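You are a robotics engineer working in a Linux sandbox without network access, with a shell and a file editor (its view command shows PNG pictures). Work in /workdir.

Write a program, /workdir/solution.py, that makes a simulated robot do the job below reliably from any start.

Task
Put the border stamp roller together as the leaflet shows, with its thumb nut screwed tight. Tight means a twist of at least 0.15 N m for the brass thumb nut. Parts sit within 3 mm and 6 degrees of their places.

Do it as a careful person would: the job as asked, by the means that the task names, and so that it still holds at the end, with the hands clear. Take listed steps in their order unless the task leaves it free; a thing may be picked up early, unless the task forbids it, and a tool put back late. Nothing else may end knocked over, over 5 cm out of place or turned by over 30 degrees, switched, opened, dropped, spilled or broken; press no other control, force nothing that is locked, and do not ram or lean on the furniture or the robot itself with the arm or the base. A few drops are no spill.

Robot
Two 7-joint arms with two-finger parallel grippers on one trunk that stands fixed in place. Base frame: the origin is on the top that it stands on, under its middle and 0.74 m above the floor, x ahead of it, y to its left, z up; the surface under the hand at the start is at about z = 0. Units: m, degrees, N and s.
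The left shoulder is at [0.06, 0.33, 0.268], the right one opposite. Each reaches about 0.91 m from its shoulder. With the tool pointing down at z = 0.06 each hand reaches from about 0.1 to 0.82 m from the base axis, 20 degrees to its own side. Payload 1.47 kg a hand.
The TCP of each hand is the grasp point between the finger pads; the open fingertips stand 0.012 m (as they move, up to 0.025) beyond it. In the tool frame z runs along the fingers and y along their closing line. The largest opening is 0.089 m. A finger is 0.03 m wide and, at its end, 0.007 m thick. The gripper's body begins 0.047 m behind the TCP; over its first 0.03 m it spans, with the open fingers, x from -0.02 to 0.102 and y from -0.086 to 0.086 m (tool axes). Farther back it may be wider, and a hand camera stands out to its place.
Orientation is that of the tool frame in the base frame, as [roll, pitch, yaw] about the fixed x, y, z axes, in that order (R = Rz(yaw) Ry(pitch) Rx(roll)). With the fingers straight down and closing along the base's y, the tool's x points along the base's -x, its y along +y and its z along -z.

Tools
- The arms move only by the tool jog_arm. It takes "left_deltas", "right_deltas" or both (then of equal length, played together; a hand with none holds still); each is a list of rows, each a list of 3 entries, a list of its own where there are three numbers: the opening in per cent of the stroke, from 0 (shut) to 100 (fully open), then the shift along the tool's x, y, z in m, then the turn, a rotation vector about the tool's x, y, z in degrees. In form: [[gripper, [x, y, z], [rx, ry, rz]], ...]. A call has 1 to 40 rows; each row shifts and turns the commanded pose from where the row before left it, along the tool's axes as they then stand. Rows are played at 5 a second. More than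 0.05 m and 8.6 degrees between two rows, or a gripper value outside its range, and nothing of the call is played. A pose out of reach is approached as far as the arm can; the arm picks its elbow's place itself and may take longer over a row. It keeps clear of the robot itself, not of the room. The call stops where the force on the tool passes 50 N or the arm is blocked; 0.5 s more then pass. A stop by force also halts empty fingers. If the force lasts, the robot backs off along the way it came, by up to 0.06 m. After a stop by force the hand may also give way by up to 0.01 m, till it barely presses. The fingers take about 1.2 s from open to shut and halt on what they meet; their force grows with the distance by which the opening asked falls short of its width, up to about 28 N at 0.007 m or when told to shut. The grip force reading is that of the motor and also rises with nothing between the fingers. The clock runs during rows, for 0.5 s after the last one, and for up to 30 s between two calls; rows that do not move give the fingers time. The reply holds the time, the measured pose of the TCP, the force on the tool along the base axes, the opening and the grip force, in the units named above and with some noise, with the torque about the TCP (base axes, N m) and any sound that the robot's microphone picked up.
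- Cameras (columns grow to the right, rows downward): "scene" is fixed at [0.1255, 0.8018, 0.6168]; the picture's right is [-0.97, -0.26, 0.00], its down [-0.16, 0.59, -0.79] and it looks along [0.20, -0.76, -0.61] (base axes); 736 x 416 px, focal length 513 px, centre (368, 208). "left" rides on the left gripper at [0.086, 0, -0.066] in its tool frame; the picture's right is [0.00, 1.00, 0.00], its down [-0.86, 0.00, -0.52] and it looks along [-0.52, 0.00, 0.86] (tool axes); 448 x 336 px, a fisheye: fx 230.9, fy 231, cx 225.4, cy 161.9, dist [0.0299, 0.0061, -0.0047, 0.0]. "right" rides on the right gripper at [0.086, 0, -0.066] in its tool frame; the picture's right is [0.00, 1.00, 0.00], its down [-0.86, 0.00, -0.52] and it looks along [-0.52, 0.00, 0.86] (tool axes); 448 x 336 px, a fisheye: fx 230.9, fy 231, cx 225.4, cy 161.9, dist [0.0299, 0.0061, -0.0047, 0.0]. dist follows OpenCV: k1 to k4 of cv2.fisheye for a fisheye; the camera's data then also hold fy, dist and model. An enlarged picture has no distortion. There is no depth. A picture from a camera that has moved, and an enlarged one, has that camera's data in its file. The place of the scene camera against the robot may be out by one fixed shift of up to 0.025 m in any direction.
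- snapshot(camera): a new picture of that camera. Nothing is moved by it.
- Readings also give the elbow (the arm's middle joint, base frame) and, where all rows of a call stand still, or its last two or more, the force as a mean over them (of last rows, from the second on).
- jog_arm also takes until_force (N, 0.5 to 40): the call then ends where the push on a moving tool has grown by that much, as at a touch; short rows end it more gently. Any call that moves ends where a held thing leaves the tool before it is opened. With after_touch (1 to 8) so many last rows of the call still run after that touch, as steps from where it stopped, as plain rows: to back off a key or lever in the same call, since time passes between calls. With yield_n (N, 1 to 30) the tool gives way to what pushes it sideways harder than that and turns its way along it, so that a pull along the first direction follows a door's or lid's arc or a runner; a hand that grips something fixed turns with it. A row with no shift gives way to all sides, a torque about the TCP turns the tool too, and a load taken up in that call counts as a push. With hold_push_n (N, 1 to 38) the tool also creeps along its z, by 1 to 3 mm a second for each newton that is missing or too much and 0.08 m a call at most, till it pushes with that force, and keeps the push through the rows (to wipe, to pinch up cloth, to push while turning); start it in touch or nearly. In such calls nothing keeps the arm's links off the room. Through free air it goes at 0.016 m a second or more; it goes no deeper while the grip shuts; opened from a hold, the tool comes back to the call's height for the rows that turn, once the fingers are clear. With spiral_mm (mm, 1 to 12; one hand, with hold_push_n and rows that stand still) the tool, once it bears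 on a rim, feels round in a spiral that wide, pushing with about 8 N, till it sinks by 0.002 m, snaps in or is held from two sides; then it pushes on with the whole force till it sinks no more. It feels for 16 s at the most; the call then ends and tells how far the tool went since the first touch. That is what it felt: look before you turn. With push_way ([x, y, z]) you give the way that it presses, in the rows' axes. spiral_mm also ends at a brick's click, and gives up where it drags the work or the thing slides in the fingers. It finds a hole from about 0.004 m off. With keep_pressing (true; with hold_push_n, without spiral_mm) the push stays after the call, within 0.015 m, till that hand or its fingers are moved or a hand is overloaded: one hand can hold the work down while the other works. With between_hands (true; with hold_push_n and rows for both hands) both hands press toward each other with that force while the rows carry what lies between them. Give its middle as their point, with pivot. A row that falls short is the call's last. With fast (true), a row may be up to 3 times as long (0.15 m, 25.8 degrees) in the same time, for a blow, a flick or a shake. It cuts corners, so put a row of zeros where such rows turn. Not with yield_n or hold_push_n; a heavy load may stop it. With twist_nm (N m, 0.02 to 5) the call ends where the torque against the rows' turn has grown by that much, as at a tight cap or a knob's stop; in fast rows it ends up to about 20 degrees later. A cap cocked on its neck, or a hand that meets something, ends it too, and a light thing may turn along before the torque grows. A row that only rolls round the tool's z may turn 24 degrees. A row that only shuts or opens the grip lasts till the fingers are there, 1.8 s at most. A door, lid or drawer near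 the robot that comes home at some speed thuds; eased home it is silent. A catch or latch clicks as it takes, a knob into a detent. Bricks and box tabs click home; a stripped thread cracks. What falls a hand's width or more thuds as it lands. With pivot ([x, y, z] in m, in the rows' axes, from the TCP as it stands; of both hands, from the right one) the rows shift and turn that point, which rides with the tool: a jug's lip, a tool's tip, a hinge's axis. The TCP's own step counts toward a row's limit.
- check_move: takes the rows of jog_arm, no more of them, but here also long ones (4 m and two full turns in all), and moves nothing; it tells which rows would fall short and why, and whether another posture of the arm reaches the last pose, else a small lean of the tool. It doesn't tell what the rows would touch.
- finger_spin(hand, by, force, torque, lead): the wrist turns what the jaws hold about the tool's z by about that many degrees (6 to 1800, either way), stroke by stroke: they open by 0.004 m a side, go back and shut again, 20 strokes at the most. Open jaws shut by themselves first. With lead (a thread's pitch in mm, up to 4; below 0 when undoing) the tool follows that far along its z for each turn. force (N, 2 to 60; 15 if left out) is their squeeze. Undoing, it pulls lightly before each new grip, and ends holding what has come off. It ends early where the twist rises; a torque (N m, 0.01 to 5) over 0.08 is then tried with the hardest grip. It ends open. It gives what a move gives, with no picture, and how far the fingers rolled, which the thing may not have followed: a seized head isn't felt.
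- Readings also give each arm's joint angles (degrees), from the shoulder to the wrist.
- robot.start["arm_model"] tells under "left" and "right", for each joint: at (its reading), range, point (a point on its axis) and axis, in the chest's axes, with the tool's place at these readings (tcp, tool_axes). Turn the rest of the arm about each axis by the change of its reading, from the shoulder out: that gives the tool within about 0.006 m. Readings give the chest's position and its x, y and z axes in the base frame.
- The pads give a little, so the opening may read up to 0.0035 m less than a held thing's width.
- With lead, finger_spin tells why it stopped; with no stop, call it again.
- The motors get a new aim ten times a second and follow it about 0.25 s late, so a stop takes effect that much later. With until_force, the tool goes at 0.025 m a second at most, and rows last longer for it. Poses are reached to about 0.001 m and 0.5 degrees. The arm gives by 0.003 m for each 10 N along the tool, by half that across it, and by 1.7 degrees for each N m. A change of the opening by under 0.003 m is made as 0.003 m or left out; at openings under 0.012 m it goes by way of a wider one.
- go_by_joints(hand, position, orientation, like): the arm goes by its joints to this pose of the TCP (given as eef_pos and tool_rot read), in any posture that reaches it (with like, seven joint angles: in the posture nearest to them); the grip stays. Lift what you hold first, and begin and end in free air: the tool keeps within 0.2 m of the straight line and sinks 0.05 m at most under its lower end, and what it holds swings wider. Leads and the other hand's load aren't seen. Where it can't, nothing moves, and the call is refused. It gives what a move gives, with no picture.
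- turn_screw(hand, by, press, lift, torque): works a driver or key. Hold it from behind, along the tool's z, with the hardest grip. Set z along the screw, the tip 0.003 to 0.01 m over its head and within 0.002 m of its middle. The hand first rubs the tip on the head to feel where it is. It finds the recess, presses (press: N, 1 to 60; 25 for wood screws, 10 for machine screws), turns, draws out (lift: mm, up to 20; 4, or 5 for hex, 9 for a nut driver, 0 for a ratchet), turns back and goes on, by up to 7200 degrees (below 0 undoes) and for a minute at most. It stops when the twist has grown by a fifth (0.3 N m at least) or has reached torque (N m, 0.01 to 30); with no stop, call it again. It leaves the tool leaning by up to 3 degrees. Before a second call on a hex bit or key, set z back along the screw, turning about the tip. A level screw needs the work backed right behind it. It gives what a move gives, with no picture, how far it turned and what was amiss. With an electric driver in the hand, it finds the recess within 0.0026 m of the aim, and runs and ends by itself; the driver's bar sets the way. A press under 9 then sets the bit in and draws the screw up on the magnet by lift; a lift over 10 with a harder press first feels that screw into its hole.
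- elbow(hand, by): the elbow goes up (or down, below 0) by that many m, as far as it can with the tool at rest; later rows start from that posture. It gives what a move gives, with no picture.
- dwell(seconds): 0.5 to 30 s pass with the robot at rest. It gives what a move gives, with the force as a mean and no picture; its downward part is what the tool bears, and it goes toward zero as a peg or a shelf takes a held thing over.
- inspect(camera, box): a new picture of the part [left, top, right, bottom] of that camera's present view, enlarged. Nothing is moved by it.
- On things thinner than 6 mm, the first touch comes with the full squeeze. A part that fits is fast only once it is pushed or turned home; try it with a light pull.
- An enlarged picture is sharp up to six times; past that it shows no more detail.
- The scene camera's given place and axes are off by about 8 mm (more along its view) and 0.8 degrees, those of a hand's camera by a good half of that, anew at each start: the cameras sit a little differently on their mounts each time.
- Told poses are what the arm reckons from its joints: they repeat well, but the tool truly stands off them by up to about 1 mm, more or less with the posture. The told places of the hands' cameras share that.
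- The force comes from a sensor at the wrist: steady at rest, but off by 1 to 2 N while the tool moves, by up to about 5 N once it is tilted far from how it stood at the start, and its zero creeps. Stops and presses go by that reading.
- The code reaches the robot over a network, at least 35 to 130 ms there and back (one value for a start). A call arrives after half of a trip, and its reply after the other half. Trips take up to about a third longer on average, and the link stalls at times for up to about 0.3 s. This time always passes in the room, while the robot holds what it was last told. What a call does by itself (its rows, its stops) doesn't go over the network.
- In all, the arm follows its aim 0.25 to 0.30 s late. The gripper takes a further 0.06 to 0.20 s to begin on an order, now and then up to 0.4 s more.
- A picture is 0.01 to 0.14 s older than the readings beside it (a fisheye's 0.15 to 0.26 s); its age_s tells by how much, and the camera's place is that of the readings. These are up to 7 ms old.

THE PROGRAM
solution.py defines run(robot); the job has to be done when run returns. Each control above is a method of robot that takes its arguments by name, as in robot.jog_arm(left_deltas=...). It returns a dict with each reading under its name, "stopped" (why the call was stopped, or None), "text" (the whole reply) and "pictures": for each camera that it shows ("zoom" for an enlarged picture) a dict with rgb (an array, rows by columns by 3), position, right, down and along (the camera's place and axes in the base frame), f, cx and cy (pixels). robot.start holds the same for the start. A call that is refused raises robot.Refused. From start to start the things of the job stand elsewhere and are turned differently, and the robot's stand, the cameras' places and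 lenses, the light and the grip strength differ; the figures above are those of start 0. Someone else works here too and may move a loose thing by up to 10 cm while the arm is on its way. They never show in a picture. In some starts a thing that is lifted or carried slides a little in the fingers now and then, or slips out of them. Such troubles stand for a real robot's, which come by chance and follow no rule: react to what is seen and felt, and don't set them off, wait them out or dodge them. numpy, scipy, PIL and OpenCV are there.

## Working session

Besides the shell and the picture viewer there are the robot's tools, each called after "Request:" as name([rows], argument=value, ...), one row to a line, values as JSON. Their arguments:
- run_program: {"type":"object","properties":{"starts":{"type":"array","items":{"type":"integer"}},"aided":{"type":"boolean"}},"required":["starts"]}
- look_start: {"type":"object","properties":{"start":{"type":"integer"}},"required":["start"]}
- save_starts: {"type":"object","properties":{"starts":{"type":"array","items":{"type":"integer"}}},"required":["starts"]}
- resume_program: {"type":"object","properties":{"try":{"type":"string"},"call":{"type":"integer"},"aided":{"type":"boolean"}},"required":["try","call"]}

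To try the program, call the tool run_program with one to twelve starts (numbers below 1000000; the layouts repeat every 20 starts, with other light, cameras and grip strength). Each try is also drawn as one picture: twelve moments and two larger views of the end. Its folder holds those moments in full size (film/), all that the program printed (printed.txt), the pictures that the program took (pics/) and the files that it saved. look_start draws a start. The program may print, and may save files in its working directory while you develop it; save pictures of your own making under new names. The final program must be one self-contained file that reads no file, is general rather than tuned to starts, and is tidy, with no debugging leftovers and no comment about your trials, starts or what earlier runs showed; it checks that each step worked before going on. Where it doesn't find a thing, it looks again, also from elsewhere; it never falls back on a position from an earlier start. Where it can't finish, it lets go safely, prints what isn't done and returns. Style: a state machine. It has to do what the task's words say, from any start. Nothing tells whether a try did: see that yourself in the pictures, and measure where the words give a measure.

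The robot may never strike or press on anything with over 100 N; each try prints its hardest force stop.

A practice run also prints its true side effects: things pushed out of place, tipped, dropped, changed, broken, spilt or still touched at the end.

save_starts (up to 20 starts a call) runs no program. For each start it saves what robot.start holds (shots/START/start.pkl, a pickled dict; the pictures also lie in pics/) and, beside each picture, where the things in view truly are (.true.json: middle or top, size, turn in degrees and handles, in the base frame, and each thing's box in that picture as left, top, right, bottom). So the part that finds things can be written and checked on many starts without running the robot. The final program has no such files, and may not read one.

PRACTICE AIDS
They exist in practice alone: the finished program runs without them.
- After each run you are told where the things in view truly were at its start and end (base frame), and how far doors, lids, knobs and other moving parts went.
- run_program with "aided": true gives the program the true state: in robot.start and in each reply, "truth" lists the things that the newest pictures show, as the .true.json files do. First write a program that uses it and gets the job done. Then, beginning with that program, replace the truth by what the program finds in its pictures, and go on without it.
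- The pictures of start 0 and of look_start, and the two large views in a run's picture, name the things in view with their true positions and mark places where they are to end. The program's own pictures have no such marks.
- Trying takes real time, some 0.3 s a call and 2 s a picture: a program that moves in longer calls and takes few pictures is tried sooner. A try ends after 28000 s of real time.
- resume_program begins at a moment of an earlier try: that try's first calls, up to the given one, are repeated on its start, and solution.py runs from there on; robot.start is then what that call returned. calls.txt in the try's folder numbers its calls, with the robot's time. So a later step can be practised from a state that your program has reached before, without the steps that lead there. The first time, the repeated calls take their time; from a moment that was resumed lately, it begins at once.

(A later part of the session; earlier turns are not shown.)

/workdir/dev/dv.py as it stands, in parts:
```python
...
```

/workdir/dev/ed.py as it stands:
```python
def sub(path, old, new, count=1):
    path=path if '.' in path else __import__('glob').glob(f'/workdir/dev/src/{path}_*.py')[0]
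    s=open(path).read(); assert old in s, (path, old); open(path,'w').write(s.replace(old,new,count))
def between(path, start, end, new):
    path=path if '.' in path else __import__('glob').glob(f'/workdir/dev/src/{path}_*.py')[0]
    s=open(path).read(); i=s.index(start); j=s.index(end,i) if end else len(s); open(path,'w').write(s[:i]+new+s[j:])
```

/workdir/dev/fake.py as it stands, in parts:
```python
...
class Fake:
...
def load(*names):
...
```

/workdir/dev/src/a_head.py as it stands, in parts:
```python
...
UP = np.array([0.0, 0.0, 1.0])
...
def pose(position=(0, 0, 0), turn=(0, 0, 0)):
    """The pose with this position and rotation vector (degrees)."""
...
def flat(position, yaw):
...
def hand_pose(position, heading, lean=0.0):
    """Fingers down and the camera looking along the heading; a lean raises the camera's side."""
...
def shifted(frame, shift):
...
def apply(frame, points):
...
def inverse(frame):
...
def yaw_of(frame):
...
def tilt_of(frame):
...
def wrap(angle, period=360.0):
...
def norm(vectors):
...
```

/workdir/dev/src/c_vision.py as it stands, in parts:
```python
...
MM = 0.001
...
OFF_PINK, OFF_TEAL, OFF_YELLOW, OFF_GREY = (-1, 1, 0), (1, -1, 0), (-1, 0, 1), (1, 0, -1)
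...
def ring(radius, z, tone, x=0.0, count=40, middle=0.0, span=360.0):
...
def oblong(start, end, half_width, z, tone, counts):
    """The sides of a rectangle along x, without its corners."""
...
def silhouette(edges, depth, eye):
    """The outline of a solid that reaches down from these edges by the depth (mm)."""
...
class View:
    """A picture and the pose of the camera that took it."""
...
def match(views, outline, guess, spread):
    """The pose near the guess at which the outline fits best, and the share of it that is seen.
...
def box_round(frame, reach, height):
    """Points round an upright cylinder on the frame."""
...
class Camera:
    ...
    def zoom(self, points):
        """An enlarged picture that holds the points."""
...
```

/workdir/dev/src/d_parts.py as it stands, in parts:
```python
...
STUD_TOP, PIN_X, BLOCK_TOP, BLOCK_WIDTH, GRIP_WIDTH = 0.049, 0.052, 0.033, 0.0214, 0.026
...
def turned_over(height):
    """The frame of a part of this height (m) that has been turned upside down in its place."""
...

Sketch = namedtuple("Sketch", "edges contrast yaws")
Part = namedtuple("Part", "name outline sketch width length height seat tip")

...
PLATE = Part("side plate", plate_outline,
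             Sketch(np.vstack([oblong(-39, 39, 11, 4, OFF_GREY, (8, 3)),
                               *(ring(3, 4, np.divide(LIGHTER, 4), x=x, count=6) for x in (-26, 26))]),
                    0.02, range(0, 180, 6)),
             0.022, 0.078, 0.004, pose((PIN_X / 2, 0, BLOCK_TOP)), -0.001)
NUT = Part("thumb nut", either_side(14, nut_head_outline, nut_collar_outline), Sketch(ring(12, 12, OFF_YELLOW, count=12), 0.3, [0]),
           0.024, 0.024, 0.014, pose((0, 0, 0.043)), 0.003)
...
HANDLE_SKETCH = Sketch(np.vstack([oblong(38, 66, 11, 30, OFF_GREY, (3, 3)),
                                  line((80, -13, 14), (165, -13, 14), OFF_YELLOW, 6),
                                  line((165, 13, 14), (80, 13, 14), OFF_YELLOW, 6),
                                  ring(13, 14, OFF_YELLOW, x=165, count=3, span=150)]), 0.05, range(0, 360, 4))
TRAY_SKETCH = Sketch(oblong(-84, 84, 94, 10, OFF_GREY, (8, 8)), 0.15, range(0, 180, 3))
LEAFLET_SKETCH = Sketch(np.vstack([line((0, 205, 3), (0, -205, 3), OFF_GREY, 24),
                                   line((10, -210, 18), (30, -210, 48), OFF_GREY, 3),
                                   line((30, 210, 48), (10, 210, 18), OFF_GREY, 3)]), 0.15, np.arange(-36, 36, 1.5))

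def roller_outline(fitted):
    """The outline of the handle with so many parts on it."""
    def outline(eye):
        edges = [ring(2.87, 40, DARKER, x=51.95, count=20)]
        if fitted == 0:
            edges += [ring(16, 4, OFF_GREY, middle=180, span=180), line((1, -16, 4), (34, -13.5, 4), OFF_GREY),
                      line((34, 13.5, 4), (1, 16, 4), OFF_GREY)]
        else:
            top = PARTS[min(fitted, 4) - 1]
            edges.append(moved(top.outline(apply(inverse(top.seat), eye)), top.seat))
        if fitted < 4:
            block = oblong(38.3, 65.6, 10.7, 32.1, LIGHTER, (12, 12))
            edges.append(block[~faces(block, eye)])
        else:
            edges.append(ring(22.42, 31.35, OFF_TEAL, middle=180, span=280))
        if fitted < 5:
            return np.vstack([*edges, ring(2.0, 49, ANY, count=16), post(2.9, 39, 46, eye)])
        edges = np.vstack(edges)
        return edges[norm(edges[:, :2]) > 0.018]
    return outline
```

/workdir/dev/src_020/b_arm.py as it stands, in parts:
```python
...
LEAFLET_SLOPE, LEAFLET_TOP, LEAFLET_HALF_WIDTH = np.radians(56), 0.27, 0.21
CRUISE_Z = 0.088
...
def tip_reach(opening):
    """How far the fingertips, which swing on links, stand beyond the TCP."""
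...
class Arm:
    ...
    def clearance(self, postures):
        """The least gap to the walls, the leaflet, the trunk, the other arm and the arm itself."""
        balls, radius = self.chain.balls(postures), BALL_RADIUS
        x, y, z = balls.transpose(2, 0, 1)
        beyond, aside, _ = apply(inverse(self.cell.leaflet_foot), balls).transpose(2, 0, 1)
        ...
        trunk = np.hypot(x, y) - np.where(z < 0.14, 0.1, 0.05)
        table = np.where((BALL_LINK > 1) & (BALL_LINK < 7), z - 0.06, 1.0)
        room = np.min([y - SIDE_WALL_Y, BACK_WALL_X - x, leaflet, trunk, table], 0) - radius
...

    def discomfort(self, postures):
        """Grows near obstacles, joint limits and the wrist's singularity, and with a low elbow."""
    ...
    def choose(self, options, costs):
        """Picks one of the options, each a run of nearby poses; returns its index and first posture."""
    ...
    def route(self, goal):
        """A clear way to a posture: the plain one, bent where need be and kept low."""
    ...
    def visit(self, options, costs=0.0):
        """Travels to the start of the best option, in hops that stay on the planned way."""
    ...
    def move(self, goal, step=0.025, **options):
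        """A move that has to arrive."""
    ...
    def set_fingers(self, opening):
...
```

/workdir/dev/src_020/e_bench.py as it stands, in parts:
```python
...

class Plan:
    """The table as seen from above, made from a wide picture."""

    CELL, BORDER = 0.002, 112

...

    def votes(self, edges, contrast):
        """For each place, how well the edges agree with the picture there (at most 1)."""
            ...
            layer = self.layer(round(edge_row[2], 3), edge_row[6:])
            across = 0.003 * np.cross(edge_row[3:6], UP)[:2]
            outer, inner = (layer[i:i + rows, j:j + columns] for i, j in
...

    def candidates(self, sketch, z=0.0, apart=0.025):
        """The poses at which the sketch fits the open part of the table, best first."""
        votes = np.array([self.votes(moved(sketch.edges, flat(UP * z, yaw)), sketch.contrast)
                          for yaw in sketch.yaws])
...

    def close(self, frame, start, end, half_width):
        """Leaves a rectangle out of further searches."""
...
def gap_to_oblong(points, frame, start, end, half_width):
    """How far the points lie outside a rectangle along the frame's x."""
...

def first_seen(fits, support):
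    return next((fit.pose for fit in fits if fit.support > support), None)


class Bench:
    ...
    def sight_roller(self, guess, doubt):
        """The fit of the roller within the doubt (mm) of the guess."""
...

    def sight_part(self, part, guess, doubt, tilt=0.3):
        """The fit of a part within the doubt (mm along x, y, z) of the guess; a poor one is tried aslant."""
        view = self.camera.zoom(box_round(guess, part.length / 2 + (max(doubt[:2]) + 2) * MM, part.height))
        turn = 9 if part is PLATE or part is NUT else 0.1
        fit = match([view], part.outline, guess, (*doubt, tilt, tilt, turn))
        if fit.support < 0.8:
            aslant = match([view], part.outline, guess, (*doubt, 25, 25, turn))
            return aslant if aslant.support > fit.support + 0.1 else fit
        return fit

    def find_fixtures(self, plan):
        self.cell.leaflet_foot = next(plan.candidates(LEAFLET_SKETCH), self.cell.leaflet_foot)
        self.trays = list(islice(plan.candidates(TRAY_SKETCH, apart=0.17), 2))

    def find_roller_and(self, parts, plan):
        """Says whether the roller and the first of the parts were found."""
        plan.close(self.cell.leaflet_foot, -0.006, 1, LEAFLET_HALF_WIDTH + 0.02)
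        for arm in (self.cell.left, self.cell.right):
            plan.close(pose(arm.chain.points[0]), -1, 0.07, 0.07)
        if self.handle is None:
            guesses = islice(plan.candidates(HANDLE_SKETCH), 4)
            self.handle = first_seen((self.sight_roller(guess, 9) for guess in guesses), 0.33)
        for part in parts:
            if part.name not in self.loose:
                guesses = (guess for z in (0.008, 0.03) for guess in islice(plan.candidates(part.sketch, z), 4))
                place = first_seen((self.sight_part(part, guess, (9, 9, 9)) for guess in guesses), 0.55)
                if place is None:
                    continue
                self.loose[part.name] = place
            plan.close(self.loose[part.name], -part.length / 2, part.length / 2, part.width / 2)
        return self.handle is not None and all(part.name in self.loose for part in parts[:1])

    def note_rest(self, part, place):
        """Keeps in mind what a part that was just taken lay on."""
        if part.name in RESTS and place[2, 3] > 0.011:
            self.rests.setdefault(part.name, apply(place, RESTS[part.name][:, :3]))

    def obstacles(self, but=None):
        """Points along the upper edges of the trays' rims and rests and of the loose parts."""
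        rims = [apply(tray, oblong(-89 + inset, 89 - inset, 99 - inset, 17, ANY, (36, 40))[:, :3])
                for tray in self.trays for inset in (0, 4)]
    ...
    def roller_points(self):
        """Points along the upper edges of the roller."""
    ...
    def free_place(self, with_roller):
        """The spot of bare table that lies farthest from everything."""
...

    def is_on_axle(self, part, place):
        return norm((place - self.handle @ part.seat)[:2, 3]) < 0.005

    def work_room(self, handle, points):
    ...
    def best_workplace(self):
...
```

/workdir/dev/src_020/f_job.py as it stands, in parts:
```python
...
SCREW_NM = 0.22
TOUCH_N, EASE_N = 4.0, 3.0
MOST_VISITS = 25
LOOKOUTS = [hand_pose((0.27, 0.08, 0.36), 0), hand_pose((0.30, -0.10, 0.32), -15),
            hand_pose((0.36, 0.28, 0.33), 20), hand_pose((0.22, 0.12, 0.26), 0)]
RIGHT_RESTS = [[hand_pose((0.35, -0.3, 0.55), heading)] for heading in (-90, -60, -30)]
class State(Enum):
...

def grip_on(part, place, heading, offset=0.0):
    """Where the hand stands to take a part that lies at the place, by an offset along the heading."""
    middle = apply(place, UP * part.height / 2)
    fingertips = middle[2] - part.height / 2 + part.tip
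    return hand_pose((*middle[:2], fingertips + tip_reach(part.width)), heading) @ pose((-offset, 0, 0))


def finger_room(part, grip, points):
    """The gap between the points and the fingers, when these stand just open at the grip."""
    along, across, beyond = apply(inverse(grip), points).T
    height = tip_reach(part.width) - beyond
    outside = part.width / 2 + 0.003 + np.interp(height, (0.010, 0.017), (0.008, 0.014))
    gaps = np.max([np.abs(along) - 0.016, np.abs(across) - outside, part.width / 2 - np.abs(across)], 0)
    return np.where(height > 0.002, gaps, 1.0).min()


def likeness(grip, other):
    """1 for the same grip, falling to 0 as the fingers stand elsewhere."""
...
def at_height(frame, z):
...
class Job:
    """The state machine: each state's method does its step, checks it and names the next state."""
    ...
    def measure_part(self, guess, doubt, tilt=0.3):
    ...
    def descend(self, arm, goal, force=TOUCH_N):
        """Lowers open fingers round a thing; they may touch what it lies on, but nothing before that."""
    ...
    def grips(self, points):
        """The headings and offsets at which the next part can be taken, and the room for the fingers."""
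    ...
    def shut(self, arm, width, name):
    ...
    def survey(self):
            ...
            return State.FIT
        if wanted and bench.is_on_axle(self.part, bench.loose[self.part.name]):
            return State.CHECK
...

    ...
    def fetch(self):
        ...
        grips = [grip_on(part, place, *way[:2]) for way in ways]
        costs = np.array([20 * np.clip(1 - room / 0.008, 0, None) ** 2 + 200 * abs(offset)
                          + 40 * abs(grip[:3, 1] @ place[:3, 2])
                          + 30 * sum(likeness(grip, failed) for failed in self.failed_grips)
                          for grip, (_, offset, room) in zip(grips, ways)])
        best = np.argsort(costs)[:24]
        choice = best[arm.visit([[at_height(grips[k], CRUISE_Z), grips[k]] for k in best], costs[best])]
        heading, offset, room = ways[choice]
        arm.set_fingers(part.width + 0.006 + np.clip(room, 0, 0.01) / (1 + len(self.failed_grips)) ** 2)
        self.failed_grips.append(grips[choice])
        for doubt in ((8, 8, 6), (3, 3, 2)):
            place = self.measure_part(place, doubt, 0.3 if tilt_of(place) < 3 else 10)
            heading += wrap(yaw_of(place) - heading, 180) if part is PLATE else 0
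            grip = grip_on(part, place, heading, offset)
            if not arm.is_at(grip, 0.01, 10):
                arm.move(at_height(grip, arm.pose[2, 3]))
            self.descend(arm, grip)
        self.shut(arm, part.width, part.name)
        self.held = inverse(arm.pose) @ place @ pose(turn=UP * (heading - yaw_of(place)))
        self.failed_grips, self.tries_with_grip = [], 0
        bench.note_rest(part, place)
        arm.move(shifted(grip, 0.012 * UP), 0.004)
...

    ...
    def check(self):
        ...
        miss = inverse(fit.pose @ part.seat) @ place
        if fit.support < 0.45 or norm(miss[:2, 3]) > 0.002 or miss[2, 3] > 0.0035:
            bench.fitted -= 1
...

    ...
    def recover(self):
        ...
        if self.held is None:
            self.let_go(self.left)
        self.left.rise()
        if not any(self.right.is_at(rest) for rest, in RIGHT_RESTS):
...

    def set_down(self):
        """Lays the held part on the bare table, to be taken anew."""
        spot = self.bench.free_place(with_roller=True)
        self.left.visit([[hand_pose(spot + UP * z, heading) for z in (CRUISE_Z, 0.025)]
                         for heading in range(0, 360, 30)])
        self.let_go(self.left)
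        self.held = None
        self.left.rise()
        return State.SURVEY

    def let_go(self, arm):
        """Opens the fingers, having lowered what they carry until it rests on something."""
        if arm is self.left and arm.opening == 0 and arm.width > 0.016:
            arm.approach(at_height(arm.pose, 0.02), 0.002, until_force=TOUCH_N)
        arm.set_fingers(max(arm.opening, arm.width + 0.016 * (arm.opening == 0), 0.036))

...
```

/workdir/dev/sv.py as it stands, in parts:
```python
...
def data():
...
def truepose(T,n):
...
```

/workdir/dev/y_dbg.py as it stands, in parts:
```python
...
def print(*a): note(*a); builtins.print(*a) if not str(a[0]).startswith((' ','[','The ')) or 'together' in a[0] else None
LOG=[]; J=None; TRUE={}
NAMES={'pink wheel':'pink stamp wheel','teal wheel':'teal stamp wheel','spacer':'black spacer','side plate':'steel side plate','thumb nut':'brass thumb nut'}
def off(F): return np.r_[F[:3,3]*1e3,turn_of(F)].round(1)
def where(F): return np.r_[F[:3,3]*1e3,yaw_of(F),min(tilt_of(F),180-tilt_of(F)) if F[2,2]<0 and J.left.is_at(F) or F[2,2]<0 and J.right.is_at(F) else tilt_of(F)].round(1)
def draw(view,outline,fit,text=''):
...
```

```bash
cd /workdir/dev; python3 - <<'E'
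from ed import *
sub('d','Sketch = namedtuple("Sketch", "edges contrast yaws")\nPart = namedtuple("Part", "name outline sketch width length height seat tip")',
 'Sketch = namedtuple("Sketch", "edges contrast yaws reach", defaults=[0.003])\nPart = namedtuple("Part", "name outline sketch width length height seat tip")')
sub('d','''def roller_outline(fitted):''','''def spot_sketch(part):
    """A patch of a round part's colour, which shows however the part lies."""
    edges = ring(0.375 * part.width / MM, 0, part.sketch.edges[0, 6:], count=12)
    return Sketch(edges, part.sketch.contrast, [0], 0.225 * part.width)


def tray_outline(eye):
    return silhouette(oblong(-84, 84, 94, 6, OFF_GREY, (24, 24)), -10, eye)


def roller_outline(fitted):''')
sub('e','''    def votes(self, edges, contrast):''','''    def votes(self, edges, contrast, reach):''')
sub('e','across = 0.003 * np.cross','across = reach * np.cross')
sub('e','''flat(UP * z, yaw)), sketch.contrast)''','''flat(UP * z, yaw)), sketch.contrast, sketch.reach)''')
sub('e','''def first_seen(fits, support):''','''def right_side_up(part, place):
    """Only the nut has an upper side of its own; the other parts are the same either way up."""
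    return place if part is NUT or tilt_of(place) < 90 else place @ turned_over(part.height)


def best_of(fits):
    return max(fits, key=lambda fit: fit.support)


def first_seen(fits, support):''')
between('e','    def sight_part(self','    def note_rest','''    def sight_part(self, part, guess, doubt, tilt=0.3):
        """The fit of a part within the doubt (mm along x, y, z) of the guess, also tried aslant."""
        view = self.camera.zoom(box_round(guess, part.length / 2 + (max(doubt[:2]) + 2) * MM, part.height))
        turn = 9 if part is PLATE or part is NUT else 0.1
        fit = match([view], part.outline, guess, (*doubt, tilt, tilt, turn))
        aslant = match([view], part.outline, guess, (*doubt, 25, 25, turn)) if fit.support < 0.9 else fit
        return aslant if aslant.support > fit.support + 0.1 else fit

    def sight_tumbled(self, part, spot):
        """The fit of a round part near the spot, however it is turned."""
        reach = part.width / 2 + 0.006
        view = self.camera.zoom(box_round(shifted(spot, -UP * reach), reach, 2 * reach))
        guesses = [spot @ turn @ pose(-UP * part.height / 2) for turn in TUMBLES]
        rough = best_of(match([view], part.outline, guess, (8, 8, 8, 18, 18, 9)) for guess in guesses
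                        if part is NUT or guess[:3, 2] @ (view.camera - spot)[:3, 3] > 0.05)
        return match([view], part.outline, rough.pose, (2, 2, 2, 8, 8, 9))

    def sight_plate_on_roller(self):
        view = self.camera.zoom(box_round(self.handle @ PLATE.seat, 0.07, 0.01))
        rough = best_of(match([view], PLATE.outline, self.handle @ pose((x, 0, BLOCK_TOP), UP * yaw),
                              (24, 24, 4, 6, 6, 18)) for x in (0, 40) for yaw in range(0, 180, 30))
        return match([view], PLATE.outline, rough.pose, (3, 3, 3, 12, 12, 3))

    def sightings(self, part, plan, thorough):
        """Fits of a part at the places where it may lie: flat ones first, then those after a fall."""
        for guess in islice(plan.candidates(part.sketch, 0.008), 4):
            yield self.sight_part(part, guess, (9, 9, 9))
        if thorough and part is not PLATE:
            for spot in islice(plan.candidates(spot_sketch(part), 0.018), 4):
                yield self.sight_tumbled(part, spot)
        elif thorough and self.handle is not None:
            yield self.sight_plate_on_roller()

    def find_fixtures(self, plan):
        self.cell.leaflet_foot = next(plan.candidates(LEAFLET_SKETCH), self.cell.leaflet_foot)
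        self.trays = [match([plan.view], tray_outline, guess, (6, 6, 0.3, 0.1, 0.1, 3)).pose
                      for guess in islice(plan.candidates(TRAY_SKETCH, apart=0.17), 2)]

    def find_roller_and(self, parts, plan):
        """Says whether the roller and the first of the parts were found."""
        plan.close(self.cell.leaflet_foot, -0.006, 1, LEAFLET_HALF_WIDTH + 0.02)
        for arm in (self.cell.left, self.cell.right):
            plan.close(pose(arm.chain.points[0]), -1, 0.07, 0.07)
        if self.handle is None:
            guesses = islice(plan.candidates(HANDLE_SKETCH), 4)
            self.handle = first_seen((self.sight_roller(guess, 9) for guess in guesses), 0.33)
        for part in parts:
            if part.name not in self.loose:
                place = first_seen(self.sightings(part, plan, part is parts[0]), 0.7 if part is PLATE else 0.6)
                if place is None:
                    continue
                self.loose[part.name] = right_side_up(part, place)
            plan.close(self.loose[part.name], -part.length / 2, part.length / 2, part.width / 2)
        return self.handle is not None and all(part.name in self.loose for part in parts[:1])

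''')
sub('e','''class Plan:''','''TUMBLES = [pose(turn=UP * yaw) @ pose(turn=(0, tilt, 0))
           for tilt, count in zip(range(0, 181, 30), (1, 6, 10, 12, 10, 6, 1)) for yaw in range(0, 360, 360 // count)]


class Plan:''')
sub('e','''    def is_on_axle(self, part, place):
        return norm((place - self.handle @ part.seat)[:2, 3]) < 0.005
''','''    def is_near_seat(self, part):
        return norm((self.loose[part.name] - self.handle @ part.seat)[:3, 3]) < 0.006
''')
sub('f','bench.is_on_axle(self.part, bench.loose[self.part.name])','bench.is_near_seat(self.part)')
between('f','def grip_on','def finger_room','''def grip_on(part, place, heading, offset=0.0):
    """Where the hand stands to take a part that lies at the place, by an offset along the heading."""
    middle, upward = apply(place, UP * part.height / 2), flat((0, 0, 0), -heading)[:3, :3] @ place[:3, 2]
    depth = part.height / 2 - part.tip + 0.2 * part.width * norm(upward[:2])
    if part is PLATE:
        depth += offset * upward[0] / upward[2]
    lean = -12 if tilt_of(place) > 140 else 0
    return hand_pose(middle - UP * depth, heading, lean) @ pose((-offset, 0, -tip_reach(part.width)))


def righting_lean(part, held):
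    """The lean of the hand from which a held part falls flat, or comes nearest, and the tilt that is left."""
    tilts = [max(35, tilt_of(right_side_up(part, hand_pose((0, 0, 0), 0, lean) @ held))) for lean in LEANS]
    return LEANS[np.argmin(tilts)], min(tilts) - 35


''')
sub('f','TOUCH_N, EASE_N = 4.0, 3.0\n','TOUCH_N, EASE_N = 4.0, 3.0\nLEANS = (0, 35, 55, 68)\n')
between('f','        costs = np.array([20','        self.shut(arm, part.width','''        costs = np.array([20 * np.clip(1 - room / 0.008, 0, None) ** 2 + 200 * abs(offset)
                          + 40 * abs(grip[:3, 1] @ place[:3, 2]) + righting_lean(part, inverse(grip) @ place)[1]
                          + 30 * sum(likeness(grip, failed) for failed in self.failed_grips)
                          for grip, (_, offset, room) in zip(grips, ways)])
        best = np.argsort(costs)[:24]
        choice = best[arm.visit([[at_height(grips[k], CRUISE_Z), grips[k]] for k in best], costs[best])]
        heading, offset, room = ways[choice]
        arm.set_fingers(part.width + 0.006 + np.clip(room, 0, 0.01) / (1 + len(self.failed_grips)) ** 2)
        self.failed_grips.append(grips[choice])
        place = self.measure_part(place, (8, 8, 6))
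        miss = inverse(bench.loose[part.name]) @ place
        if norm(miss[:3, 3]) > 0.008 or tilt_of(miss) > 8:
            bench.loose[part.name] = right_side_up(part, place)
            self.failed_grips.pop()
            return State.FETCH
        heading += wrap(yaw_of(place) - heading, 180) if part is PLATE else 0
        grip = grip_on(part, place, heading, offset)
        arm.move(at_height(grip, CRUISE_Z))
        self.descend(arm, grip)
''')
sub('f','''        if fit.support < 0.45 or norm(miss[:2, 3]) > 0.002 or miss[2, 3] > 0.0035:''','''        if fit.support < 0.45 or norm(miss[:2, 3]) > 0.002 or miss[2, 3] > 0.0035 or tilt_of(miss) > 4:''')
between('f','    def set_down(self):','        self.let_go(self.left)\n        self.held = None','''    def set_down(self):
        """Lays the held part on the bare table, as upright as the hand can lean, to be taken anew."""
        spot, roller = self.bench.free_place(with_roller=True), self.bench.roller_points()
        lean, _ = righting_lean(self.part, self.held)
        headings = [heading for heading in range(0, 360, 15)
                    if lean == 0 or gap_to_oblong(roller, flat(spot, heading), 0.04, 0.18, 0.09).min() > 0]
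        self.left.visit([[hand_pose(spot + UP * z, heading, lean) for z in (CRUISE_Z, 0.025)]
                         for heading in headings])
''')
sub('f','at_height(arm.pose, 0.02), 0.002','at_height(arm.pose, 0.015), 0.002')
sub('b','z - 0.06, 1.0)','z - 0.05, 1.0)')
E
cat > t32.py <<'E'
from sv import *
globals().update(load('a_head','b_arm','c_vision','d_parts','e_bench','f_job'))
D=data()
for k in D:
    T=D[k][0]; J=Job(Fake(k-20)); c=J.cell; b=J.bench; plan=Plan(View(*D[k][1]['wide']))
    b.find_fixtures(plan); out=[]
    for t in b.trays:
        tt=min(truepose(T,'tray'),key=lambda q:norm((q-t)[:2,3])); out+=[*((t-tt)[:2,3]*1e3),wrap(yaw_of(t)-yaw_of(tt),180)]
    b.handle=b.best_workplace(); b.fitted=4
    # right arm at rest
    i,q=c.right.choose(RIGHT_RESTS,0.); c.readings['right_joint angles']=np.degrees(q)
    spot,roller=b.free_place(True),b.roller_points(); res=[]
    for lean in (35,55,68):
        hs=[h for h in range(0,360,15) if gap_to_oblong(roller,flat(spot,h),.04,.18,.09).min()>0]
        try:
            i,q=c.left.choose([[hand_pose(spot+UP*z,h,lean) for z in (CRUISE_Z,.025)] for h in hs],0.)
            try: c.left.route(q); ok=''
            except Setback: ok='noway'
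            res.append((hs[i],round(c.left.discomfort(q[None])[0],1),ok))
        except (Setback,ValueError,ZeroDivisionError) as e: res.append(None)
    print(k,np.array(out).round(1),spot[:2],b.handle[:2,3],round(yaw_of(b.handle)),len(hs),res)
E
python3 t32.py | sed 's/np.float64//g'
```

```text
20 [ 0.9 -1.5  0.2  0.4 -0.4 -0.5] [0.38 0.21] [0.26 0.18] -40 11 [(90, (0.0), ''), (45, (0.9), ''), None]
21 [-0.6 -1.1 -0.4 -0.4  0.4 -0.6] [0.2  0.12] [0.25 0.22] -40 12 [(315, (1.2), ''), (315, (1.0), ''), None]
22 [ 2.7 -0.3 -0.1  3.2  1.4 -0.7] [ 0.2  -0.01] [0.24 0.13] -70 10 [(270, (5.5), ''), None, None]
23 [ 2.4 -0.8  0.3  3.3  0.7  0.1] [0.2  0.09] [0.24 0.19] -65 9 [(240, (1.8), ''), (255, (5.6), ''), None]
24 [-1.5  0.8 -0.1 -0.  -0.8  0.4] [0.2  0.05] [0.27 0.2 ] -45 15 [(315, (1.8), ''), (330, (0.7), ''), None]
25 [ 1.2 -1.1 -0.2 -0.6  0.6 -0.3] [ 0.2  -0.05] [0.25 0.09] -60 12 [(300, (1.3), ''), (300, (1.3), ''), None]
26 [ 1.7 -2.8  0.1  1.1 -1.   0.1] [0.2  0.08] [0.26 0.2 ] -40 14 [(330, (1.7), ''), (330, (0.8), ''), None]
27 [ 1.7 -1.4 -0.7  2.2 -3.5  0.2] [0.2  0.01] [0.25 0.13] -55 12 [(300, (1.7), ''), (300, (1.2), ''), None]
28 [ 1.3 -0.8  0.3  0.1  0.1 -0. ] [0.37 0.18] [0.26 0.13] -45 12 [(90, (0.0), ''), (45, (0.5), ''), None]
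29 [ 0.7 -0.7 -0.1  2.1 -2.9  0.5] [0.23 0.12] [0.28 0.22] -45 12 [(240, (1.1), ''), (315, (1.1), ''), None]
30 [ 0.3 -1.9 -0.2  0.9  0.2  0.4] [0.2  0.03] [0.24 0.14] -45 12 [(315, (1.4), ''), (315, (1.0), ''), None]
31 [ 1.2  0.6  0.1  0.9  2.2 -0.3] [0.2  0.07] [0.26 0.2 ] -65 12 [(165, (3.0), ''), (285, (1.9), ''), None]
32 [ 0.9  0.8  0.5  2.1  3.  -0.2] [0.2  0.07] [0.25 0.19] -65 11 [(165, (2.9), ''), (285, (4.6), ''), None]
33 [ 1.6  0.3 -0.1  0.8 -1.6  0.4] [0.21 0.06] [0.25 0.16] -50 11 [(240, (2.0), ''), (285, (1.7), ''), None]
34 [ 0.2  0.2 -0.2 -0.6  1.2  0.4] [0.2 0.1] [0.29 0.18] -45 14 [(315, (1.8), ''), (315, (1.1), ''), None]
35 [ 0.7  1.9 -0.1  0.   0.1 -0.1] [0.2  0.07] [0.33 0.14] -65 15 [(165, (2.9), ''), (300, (4.0), ''), None]
36 [ 2.5 -1.1 -0.4  1.1  0.5  0.1] [0.37 0.13] [0.26 0.12] -50 10 [(75, (0.0), ''), (75, (0.7), ''), None]
37 [-0.4  1.  -0.2  0.4  2.9  0.1] [0.2  0.06] [0.25 0.19] -60 12 [(300, (3.1), ''), (300, (1.2), ''), None]
38 [-0.4 -1.3  0.3 -1.4  0.5  0.1] [0.2  0.08] [0.31 0.15] -50 15 [(300, (2.7), ''), (315, (0.9), ''), None]
39 [ 3.4 -2.1 -0.1  1.9 -1.5 -0.7] [0.2  0.09] [0.25 0.18] -40 12 [(240, (1.8), ''), (315, (2.3), ''), None]
```

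```bash
cd /workdir/dev; ls; wc -l src/*; cat mk.sh; cat src/a_head.py src/b_arm.py
```

```text
a.png
b.png
cal006.pkl
drops.py
dv.py
ed.py
fake.py
geo.py
kin0.py
kin1.py
mk.sh
mont.py
ov.py
showd.py
sph.py
src
src_018
src_020
sv.py
t1.py
t10.py
t11.py
t2.py
t20.py
t21.py
t22.py
t23.py
t24.py
t25.py
t26.py
t27.py
t28.py
t3.py
t30.py
t31.py
t32.py
t4.py
t5.py
t6.py
t7.py
t8.py
t9.py
top.py
x1.py
x10.py
x2.py
x3.py
x4.py
x5.py
x6.py
x7.py
x8.py
x9.py
x_cam.py
x_dbg.py
x_drop.py
x_lib.py
y_dbg.py
   68 src/a_head.py
  276 src/b_arm.py
  223 src/c_vision.py
  116 src/d_parts.py
  200 src/e_bench.py
  391 src/f_job.py
 1274 total
#!/bin/bash
cd /workdir/dev && cat src/[a-f]_*.py "$@" > ../solution.py && python3 -m py_compile ../solution.py
"""Puts the border stamp roller together as its leaflet shows and screws the thumb nut tight."""
from collections import Counter, namedtuple
from enum import Enum, auto
from functools import partial
from itertools import islice

import cv2
import numpy as np
from scipy.spatial.transform import Rotation

UP = np.array([0.0, 0.0, 1.0])


class Setback(Exception):
    """A step did not work out; the state machine decides how to go on."""


# ---------------------------------------------------------------- poses (4 x 4 matrices)

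def pose(position=(0, 0, 0), turn=(0, 0, 0)):
    """The pose with this position and rotation vector (degrees)."""
    result = np.eye(4)
    result[:3, :3] = Rotation.from_rotvec(np.array(turn, float), degrees=True).as_matrix()
    result[:3, 3] = position
    return result


def flat(position, yaw):
    return pose(position, (0, 0, yaw))


def hand_pose(position, heading, lean=0.0):
    """Fingers down and the camera looking along the heading; a lean raises the camera's side."""
    return flat(position, heading) @ pose(turn=(0, 180, 0)) @ pose(turn=(0, lean, 0))


def shifted(frame, shift):
    return pose(shift) @ frame


def apply(frame, points):
    return np.asarray(points) @ frame[:3, :3].T + frame[:3, 3]


def inverse(frame):
    return np.linalg.inv(frame)


def turn_of(frame):
    return Rotation.from_matrix(frame[:3, :3]).as_rotvec(degrees=True)


def yaw_of(frame):
    return np.degrees(np.arctan2(frame[1, 0], frame[0, 0]))


def tilt_of(frame):
    return np.degrees(np.arccos(np.clip(frame[2, 2], -1, 1)))


def wrap(angle, period=360.0):
    return (angle + period / 2) % period - period / 2


def norm(vectors):
    return np.linalg.norm(vectors, axis=-1)


# ---------------------------------------------------------------- the arms

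STROKE = 0.089
SIDE_WALL_Y, BACK_WALL_X = -0.45, 0.68
LEAFLET_SLOPE, LEAFLET_TOP, LEAFLET_HALF_WIDTH = np.radians(56), 0.27, 0.21
CRUISE_Z = 0.088

# Balls that wrap an arm at zero joint angles: link, x, outward y, z from the shoulder, radius.
ARM_BALLS = np.array([
    [0, 0, 0, -.25, .065], [0, 0, 0, -.19, .052], [0, 0, 0, -.13, .05], [1, 0, 0, -.06, .05],
    [2, 0, -.08, 0, .052], [2, 0, 0, 0, .052], [2, 0, -.08, .115, .05], [2, 0, 0, .115, .05],
    [2, 0, 0, .19, .048], [3, .052, 0, .293, .052], [4, .052, .09, .293, .05],
    [4, -.025, .085, .39, .048], [4, -.025, 0, .39, .048], [5, -.025, 0, .48, .045],
    [5, -.025, .06, .56, .032], [5, -.025, .07, .636, .042], [6, -.025, 0, .636, .045],
    [6, -.101, 0, .61, .042], [6, -.101, 0, .70, .042], [7, -.101, 0, .78, .044],
    [7, -.101, .052, .825, .032], [7, -.101, -.052, .825, .032], [7, -.187, 0, .816, .022],
    [7, -.101, .028, .875, .02], [7, -.101, -.028, .875, .02]])
BALL_LINK, BALL_RADIUS = ARM_BALLS[:, 0].astype(int), ARM_BALLS[:, 4]


def tip_reach(opening):
    """How far the fingertips, which swing on links, stand beyond the TCP."""
    return np.sqrt(0.055 ** 2 - (0.0355 - (STROKE - opening) / 2) ** 2) - 0.03


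def ball_gap(first, first_radius, second, second_radius):
    """The least gap between two sets of balls, for each posture."""
    square = ((first ** 2).sum(-1)[:, :, None] + (second ** 2).sum(-1)[:, None]
              - 2 * first @ second.transpose(0, 2, 1))
    return (np.sqrt(np.abs(square)) - first_radius[:, None] - second_radius).min((1, 2))


class Chain:
    """Kinematics of one arm, for many postures (rows of joint angles in radians) at once."""

    def __init__(self, model, chest):
        self.low, self.high = np.radians(model["range"]).T
        self.points = np.array(model["point"]) + chest
        self.axes = np.array(model["axis"]) / norm(model["axis"])[:, None]
        self.tool = pose(np.array(model["tcp"]) + chest)
        self.tool[:3, :3] = Rotation.from_matrix(np.transpose(model["tool_axes"])).as_matrix()
        links = self.links(-np.radians([model["at"]]))
        points, axes = self.joints(links)
        self.points, self.axes, self.tool = points[0], axes[0], links[0, 7] @ self.tool
        self.ball_centres = self.points[0] + ARM_BALLS[:, 1:4] * [1, np.sign(self.points[0, 1]), 1]

    def links(self, postures):
        frames = np.tile(np.eye(4), (len(postures), 8, 1, 1))
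        for k in range(7):
            turn = Rotation.from_rotvec(postures[:, k, None] * self.axes[k]).as_matrix()
            frames[:, k + 1, :3, :3] = turn
            frames[:, k + 1, :3, 3] = self.points[k] - turn @ self.points[k]
            frames[:, k + 1] = frames[:, k] @ frames[:, k + 1]
        return frames

    def joints(self, links):
        turns = links[:, :7, :3, :3]
        return (np.einsum("nkij,kj->nki", turns, self.points) + links[:, :7, :3, 3],
                np.einsum("nkij,kj->nki", turns, self.axes))

    def tools(self, postures):
        return self.links(postures)[:, 7] @ self.tool

    def balls(self, postures):
        links = self.links(postures)[:, BALL_LINK]
        return np.einsum("nkij,kj->nki", links[..., :3, :3], self.ball_centres) + links[..., :3, 3]

    def solve(self, goals, postures):
        """Postures for the goal poses, found from the given ones, and whether each reaches."""
        for _ in range(30):
            links = self.links(postures)
            tools = links[:, 7] @ self.tool
            points, axes = self.joints(links)
            turn = goals[..., :3, :3] @ tools[:, :3, :3].transpose(0, 2, 1)
            error = np.hstack([goals[..., :3, 3] - tools[:, :3, 3],
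                               0.25 * Rotation.from_matrix(turn).as_rotvec()])
            if norm(error).max() < 1e-4:
                break
            rates = np.concatenate([np.cross(axes, tools[:, None, :3, 3] - points), 0.25 * axes], 2)
            damped = rates.transpose(0, 2, 1) @ rates + 1e-4 * np.eye(6)
            step = (rates @ np.linalg.solve(damped, error[..., None]))[..., 0]
            step /= np.maximum(1, np.abs(step).max(1, keepdims=True) / 0.4)
            postures = np.clip(postures + step, self.low + 0.05, self.high - 0.05)
        return postures, norm(error) < 5e-4


class Arm:
    """One arm: its readings, the choice of its postures and its moves."""

    def __init__(self, cell, side):
        self.cell, self.side = cell, side
        self.chain = Chain(cell.robot.start["arm_model"][side], cell.robot.start["chest position"])
        self.other = None
        self.opening, self.aim = STROKE, self.pose
        self.random = np.random.default_rng(0)
        self.camera = Camera(self)

    def reading(self, name):
        return np.array(self.cell.readings[f"{self.side}_{name}"], float)

    @property
    def pose(self):
        turn = Rotation.from_euler("xyz", self.reading("tool_rot"), degrees=True)
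        return pose(self.reading("eef_pos"), turn.as_rotvec(degrees=True))

    @property
    def posture(self):
        return np.radians(self.reading("joint angles"))

    @property
    def width(self):
        return float(self.reading("gripper_width"))

    def clearance(self, postures):
        """The least gap to the walls, the leaflet, the trunk, the other arm and the arm itself."""
        balls, radius = self.chain.balls(postures), BALL_RADIUS
        x, y, z = balls.transpose(2, 0, 1)
        beyond, aside, _ = apply(inverse(self.cell.leaflet_foot), balls).transpose(2, 0, 1)
        leaflet = np.max([z * np.cos(LEAFLET_SLOPE) - beyond * np.sin(LEAFLET_SLOPE), z - LEAFLET_TOP,
                          np.abs(aside) - LEAFLET_HALF_WIDTH], 0)
        trunk = np.hypot(x, y) - np.where(z < 0.14, 0.1, 0.05)
        table = np.where((BALL_LINK > 1) & (BALL_LINK < 7), z - 0.05, 1.0)
        room = np.min([y - SIDE_WALL_Y, BACK_WALL_X - x, leaflet, trunk, table], 0) - radius
        lower, upper = BALL_LINK <= 2, BALL_LINK >= 5
        other = self.other.chain.balls(self.other.posture[None])
        return np.min([room[:, BALL_LINK > 1].min(1), ball_gap(balls, radius, other, radius) - 0.012,
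                       ball_gap(balls[:, lower], radius[lower], balls[:, upper], radius[upper])], 0)

    def discomfort(self, postures):
        """Grows near obstacles, joint limits and the wrist's singularity, and with a low elbow."""
        gap = self.clearance(postures)
        margin = np.minimum(postures - self.chain.low, self.chain.high - postures)
        cost = (np.clip(1 - gap / 0.04, 0, None) ** 2 * 8
                + (np.clip(1 - margin / np.radians([30, 30, 30, 20, 30, 30, 40]), 0, None) ** 2).sum(1) * 6
                + np.clip(1 - np.abs(postures[:, 5]) / 0.5, 0, None) ** 2 * 6
                + 0.5 * postures[:, 1] ** 2 + 0.3 * postures[:, 2] ** 2 + 1.5 * (postures[:, 5] < 0))
        return np.where(gap > 0.004, cost, np.inf)

    def choose(self, options, costs):
        """Picks one of the options, each a run of nearby poses; returns its index and first posture."""
        options, now = np.array(options), self.posture
        count = max(24, 240 // len(options))
        index = np.repeat(np.arange(len(options)), count)
        reach = options[index, 0, :3, 3] - self.chain.points[0]
        seeds = self.random.normal([0, 0, 0, 2.4, 0, 0.8, 0], [0.3, 0.4, 0.7, 0.3, 0.3, 0.2, 1.5], (len(index), 7))
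        seeds[:, 0] += np.arctan2(reach[:, 1], reach[:, 0]) * self.chain.axes[0, 2] - seeds[:, 2]
        seeds[1::2, 4:6] = self.random.choice([-2.6, 2.6], (len(index) // 2, 1)) * [1, 0] + [0, -0.7]
        seeds[::count] = now
        cost, postures, first = np.broadcast_to(costs, len(options))[index].astype(float), seeds, None
        for step in range(options.shape[1]):
            before = postures
            postures, reached = self.chain.solve(options[index, step], before)
            first = postures if first is None else first
            steady = step == 0 or np.abs(postures - before).max(1) < 1.0
            cost += np.where(reached & steady, self.discomfort(postures) / options.shape[1], np.inf)
        cost += 0.25 * norm((first - now) * [1, 1, 1, 1, 1, 1, 0.4]) + 2 * (first[:, 5] * now[5] < 0)
        best = np.argmin(cost)
        if not np.isfinite(cost[best]):
            raise Setback(f"the {self.side} arm has no clear posture for the place")
        return index[best], first[best]

    def plain_way(self, goal):
        """The straight way to a posture: that of the hand where there is one, else in joint angles."""
        way = np.linspace(self.posture, goal, 17)
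        tools = self.chain.tools(way)
        upright = [hand_pose((0, 0, 0), yaw_of(tool) + 180) for tool in tools]
        leans = np.linspace(*(turn_of(inverse(upright[k]) @ tools[k]) for k in (0, -1)), len(way))
        positions = np.linspace(tools[0, :3, 3], tools[-1, :3, 3], len(way))
        goals = [shifted(hand @ pose(turn=lean), position) for hand, lean, position in zip(upright, leans, positions)]
        straight, reached = self.chain.solve(np.array(goals), way)
        return straight if reached.all() and np.abs(np.diff(straight, 2, 0)).max() < 0.2 else way

    def route(self, goal):
        """A clear way to a posture: the plain one, bent where need be and kept low."""
        plain = self.plain_way(goal)
        share, length = np.linspace(0, 1, len(plain))[:, None], np.abs(goal - plain[0]).max()
        waves = np.hstack([np.sin(np.pi * share), np.sin(2 * np.pi * share)])
        gap_ends, z_ends = self.clearance(plain[[0, -1]]), self.chain.tools(plain[[0, -1]])[:, 2, 3]
        gap_needed = np.minimum(0.025, (gap_ends - 0.004 + 0.03 * length * np.abs(share - [0, 1])).min(1))
        z_needed = min(CRUISE_Z, *z_ends) - 0.006
        bends, spread = np.zeros((1, 2, 7)), 0.1 + 0.1 * length
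        for attempt in range(16):
            ways = np.clip(plain + waves @ bends, self.chain.low, self.chain.high)
            heights = self.chain.tools(ways.reshape(-1, 7))[:, 2, 3].reshape(len(ways), -1)
            gaps = self.clearance(ways.reshape(-1, 7)).reshape(len(ways), -1)
            lack = (np.clip(gap_needed - gaps, 0, None) + np.clip(z_needed - heights, 0, None)).sum(1)
            climb = np.clip(heights.max(1) - z_ends.max(), 0, None)
            order = np.argsort(lack + 0.1 * climb + 0.002 * np.sqrt((bends ** 2).sum((1, 2))))
            if lack[order[0]] < 0.002 and (climb[order[0]] < 0.02 or attempt > 9):
                return ways[order[0]]
            tries = bends[order[:8]].mean(0) + spread * self.random.normal(size=(100, 2, 7)) * [[1], [0.4]]
            bends, spread = np.concatenate([bends[order[:1]], tries]), spread * 0.8
        raise Setback(f"the {self.side} arm has no clear way")

    def visit(self, options, costs=0.0):
        """Travels to the start of the best option, in hops that stay on the planned way."""
        choice, goal = self.choose(options, costs)
        way = self.route(goal)
        while len(way) > 1:
            hop = max(k for k in range(1, len(way)) if k == 1 or self.is_straight(way[:k + 1]))
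            way = way[hop:]
            self.aim = self.chain.tools(way[:1])[0]
            angles = Rotation.from_matrix(self.aim[:3, :3]).as_euler("xyz", degrees=True)
            reply = self.cell.call("go_by_joints", hand=self.side, position=self.aim[:3, 3].tolist(),
                                   orientation=angles.tolist(), like=np.degrees(way[0]).tolist())
            if reply["stopped"]:
                raise Setback(reply["stopped"])
        return choice

    def is_straight(self, way):
        chord = np.linspace(way[0], way[-1], len(way))
        on_way, on_chord = self.chain.tools(way)[:, :3, 3], self.chain.tools(chord)[:, :3, 3]
        line = np.linspace(on_way[0], on_way[-1], len(way))
        return norm(on_way - on_chord).max() < 0.006 and norm(on_way - line).max() < 0.04

    def is_at(self, goal, distance=0.003, angle=2.0):
        miss = inverse(self.pose) @ goal
        return norm(miss[:3, 3]) < distance and norm(turn_of(miss)) < angle

    def jog(self, steps, **options):
        """Plays steps of shift and turn; returns why they were stopped, if they were."""
        rows = [[100 * self.opening / STROKE, list(map(float, shift)), list(map(float, turn))]
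                for shift, turn in steps]
        return self.cell.call("jog_arm", **{f"{self.side}_deltas": rows}, **options)["stopped"]

    def approach(self, goal, step, **options):
        """Moves in a straight line, reckoned from the last aim, on which the rows build."""
        change = inverse(self.aim if self.is_at(self.aim, 0.002, 1.0) else self.pose) @ goal
        shift, turn = change[:3, 3], turn_of(change)
        count = int(np.clip(np.ceil(max(norm(shift) / step, norm(turn) / 7)), 1, 40))
        stopped = self.jog([(apply(pose(turn=-turn * k / count), shift / count), turn / count)
                            for k in range(count)], **options)
        self.aim = self.pose if stopped else goal
        return stopped

    def move(self, goal, step=0.025, **options):
        """A move that has to arrive."""
        stopped = self.approach(goal, step, **options)
        if stopped or not self.is_at(goal, 0.006, 3.0):
            raise Setback(f"the {self.side} hand did not arrive: {stopped or 'out of reach'}")

    def rise(self, height=CRUISE_Z):
        if self.pose[2, 3] < height - 0.002:
            self.move(shifted(self.pose, UP * (height - self.pose[2, 3])), 0.008)

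    def settle(self):
        if not self.cell.at_rest:
            self.cell.call("dwell", seconds=0.6)

    def set_fingers(self, opening):
        self.opening = float(np.clip(opening, 0, STROKE))
        self.jog([((0, 0, 0), (0, 0, 0))])

    def holds(self, width):
        return self.opening == 0 and abs(self.width - width) < 0.004


class Cell:
    """The robot, its latest readings and the leaflet that its arms have to keep clear of."""

    def __init__(self, robot):
        self.robot, self.readings, self.at_rest = robot, dict(robot.start), False
        self.leaflet_foot = flat((0.36, 0.08, 0), 0)
        self.left, self.right = Arm(self, "left"), Arm(self, "right")
        self.left.other, self.right.other = self.right, self.left

    def call(self, control, **arguments):
        try:
            reply = getattr(self.robot, control)(**arguments)
        except self.robot.Refused as refusal:
            raise Setback(f"{control} was refused: {refusal}") from refusal
        self.readings.update(reply)
        self.at_rest = control in ("dwell", "snapshot", "inspect")
        return reply
```

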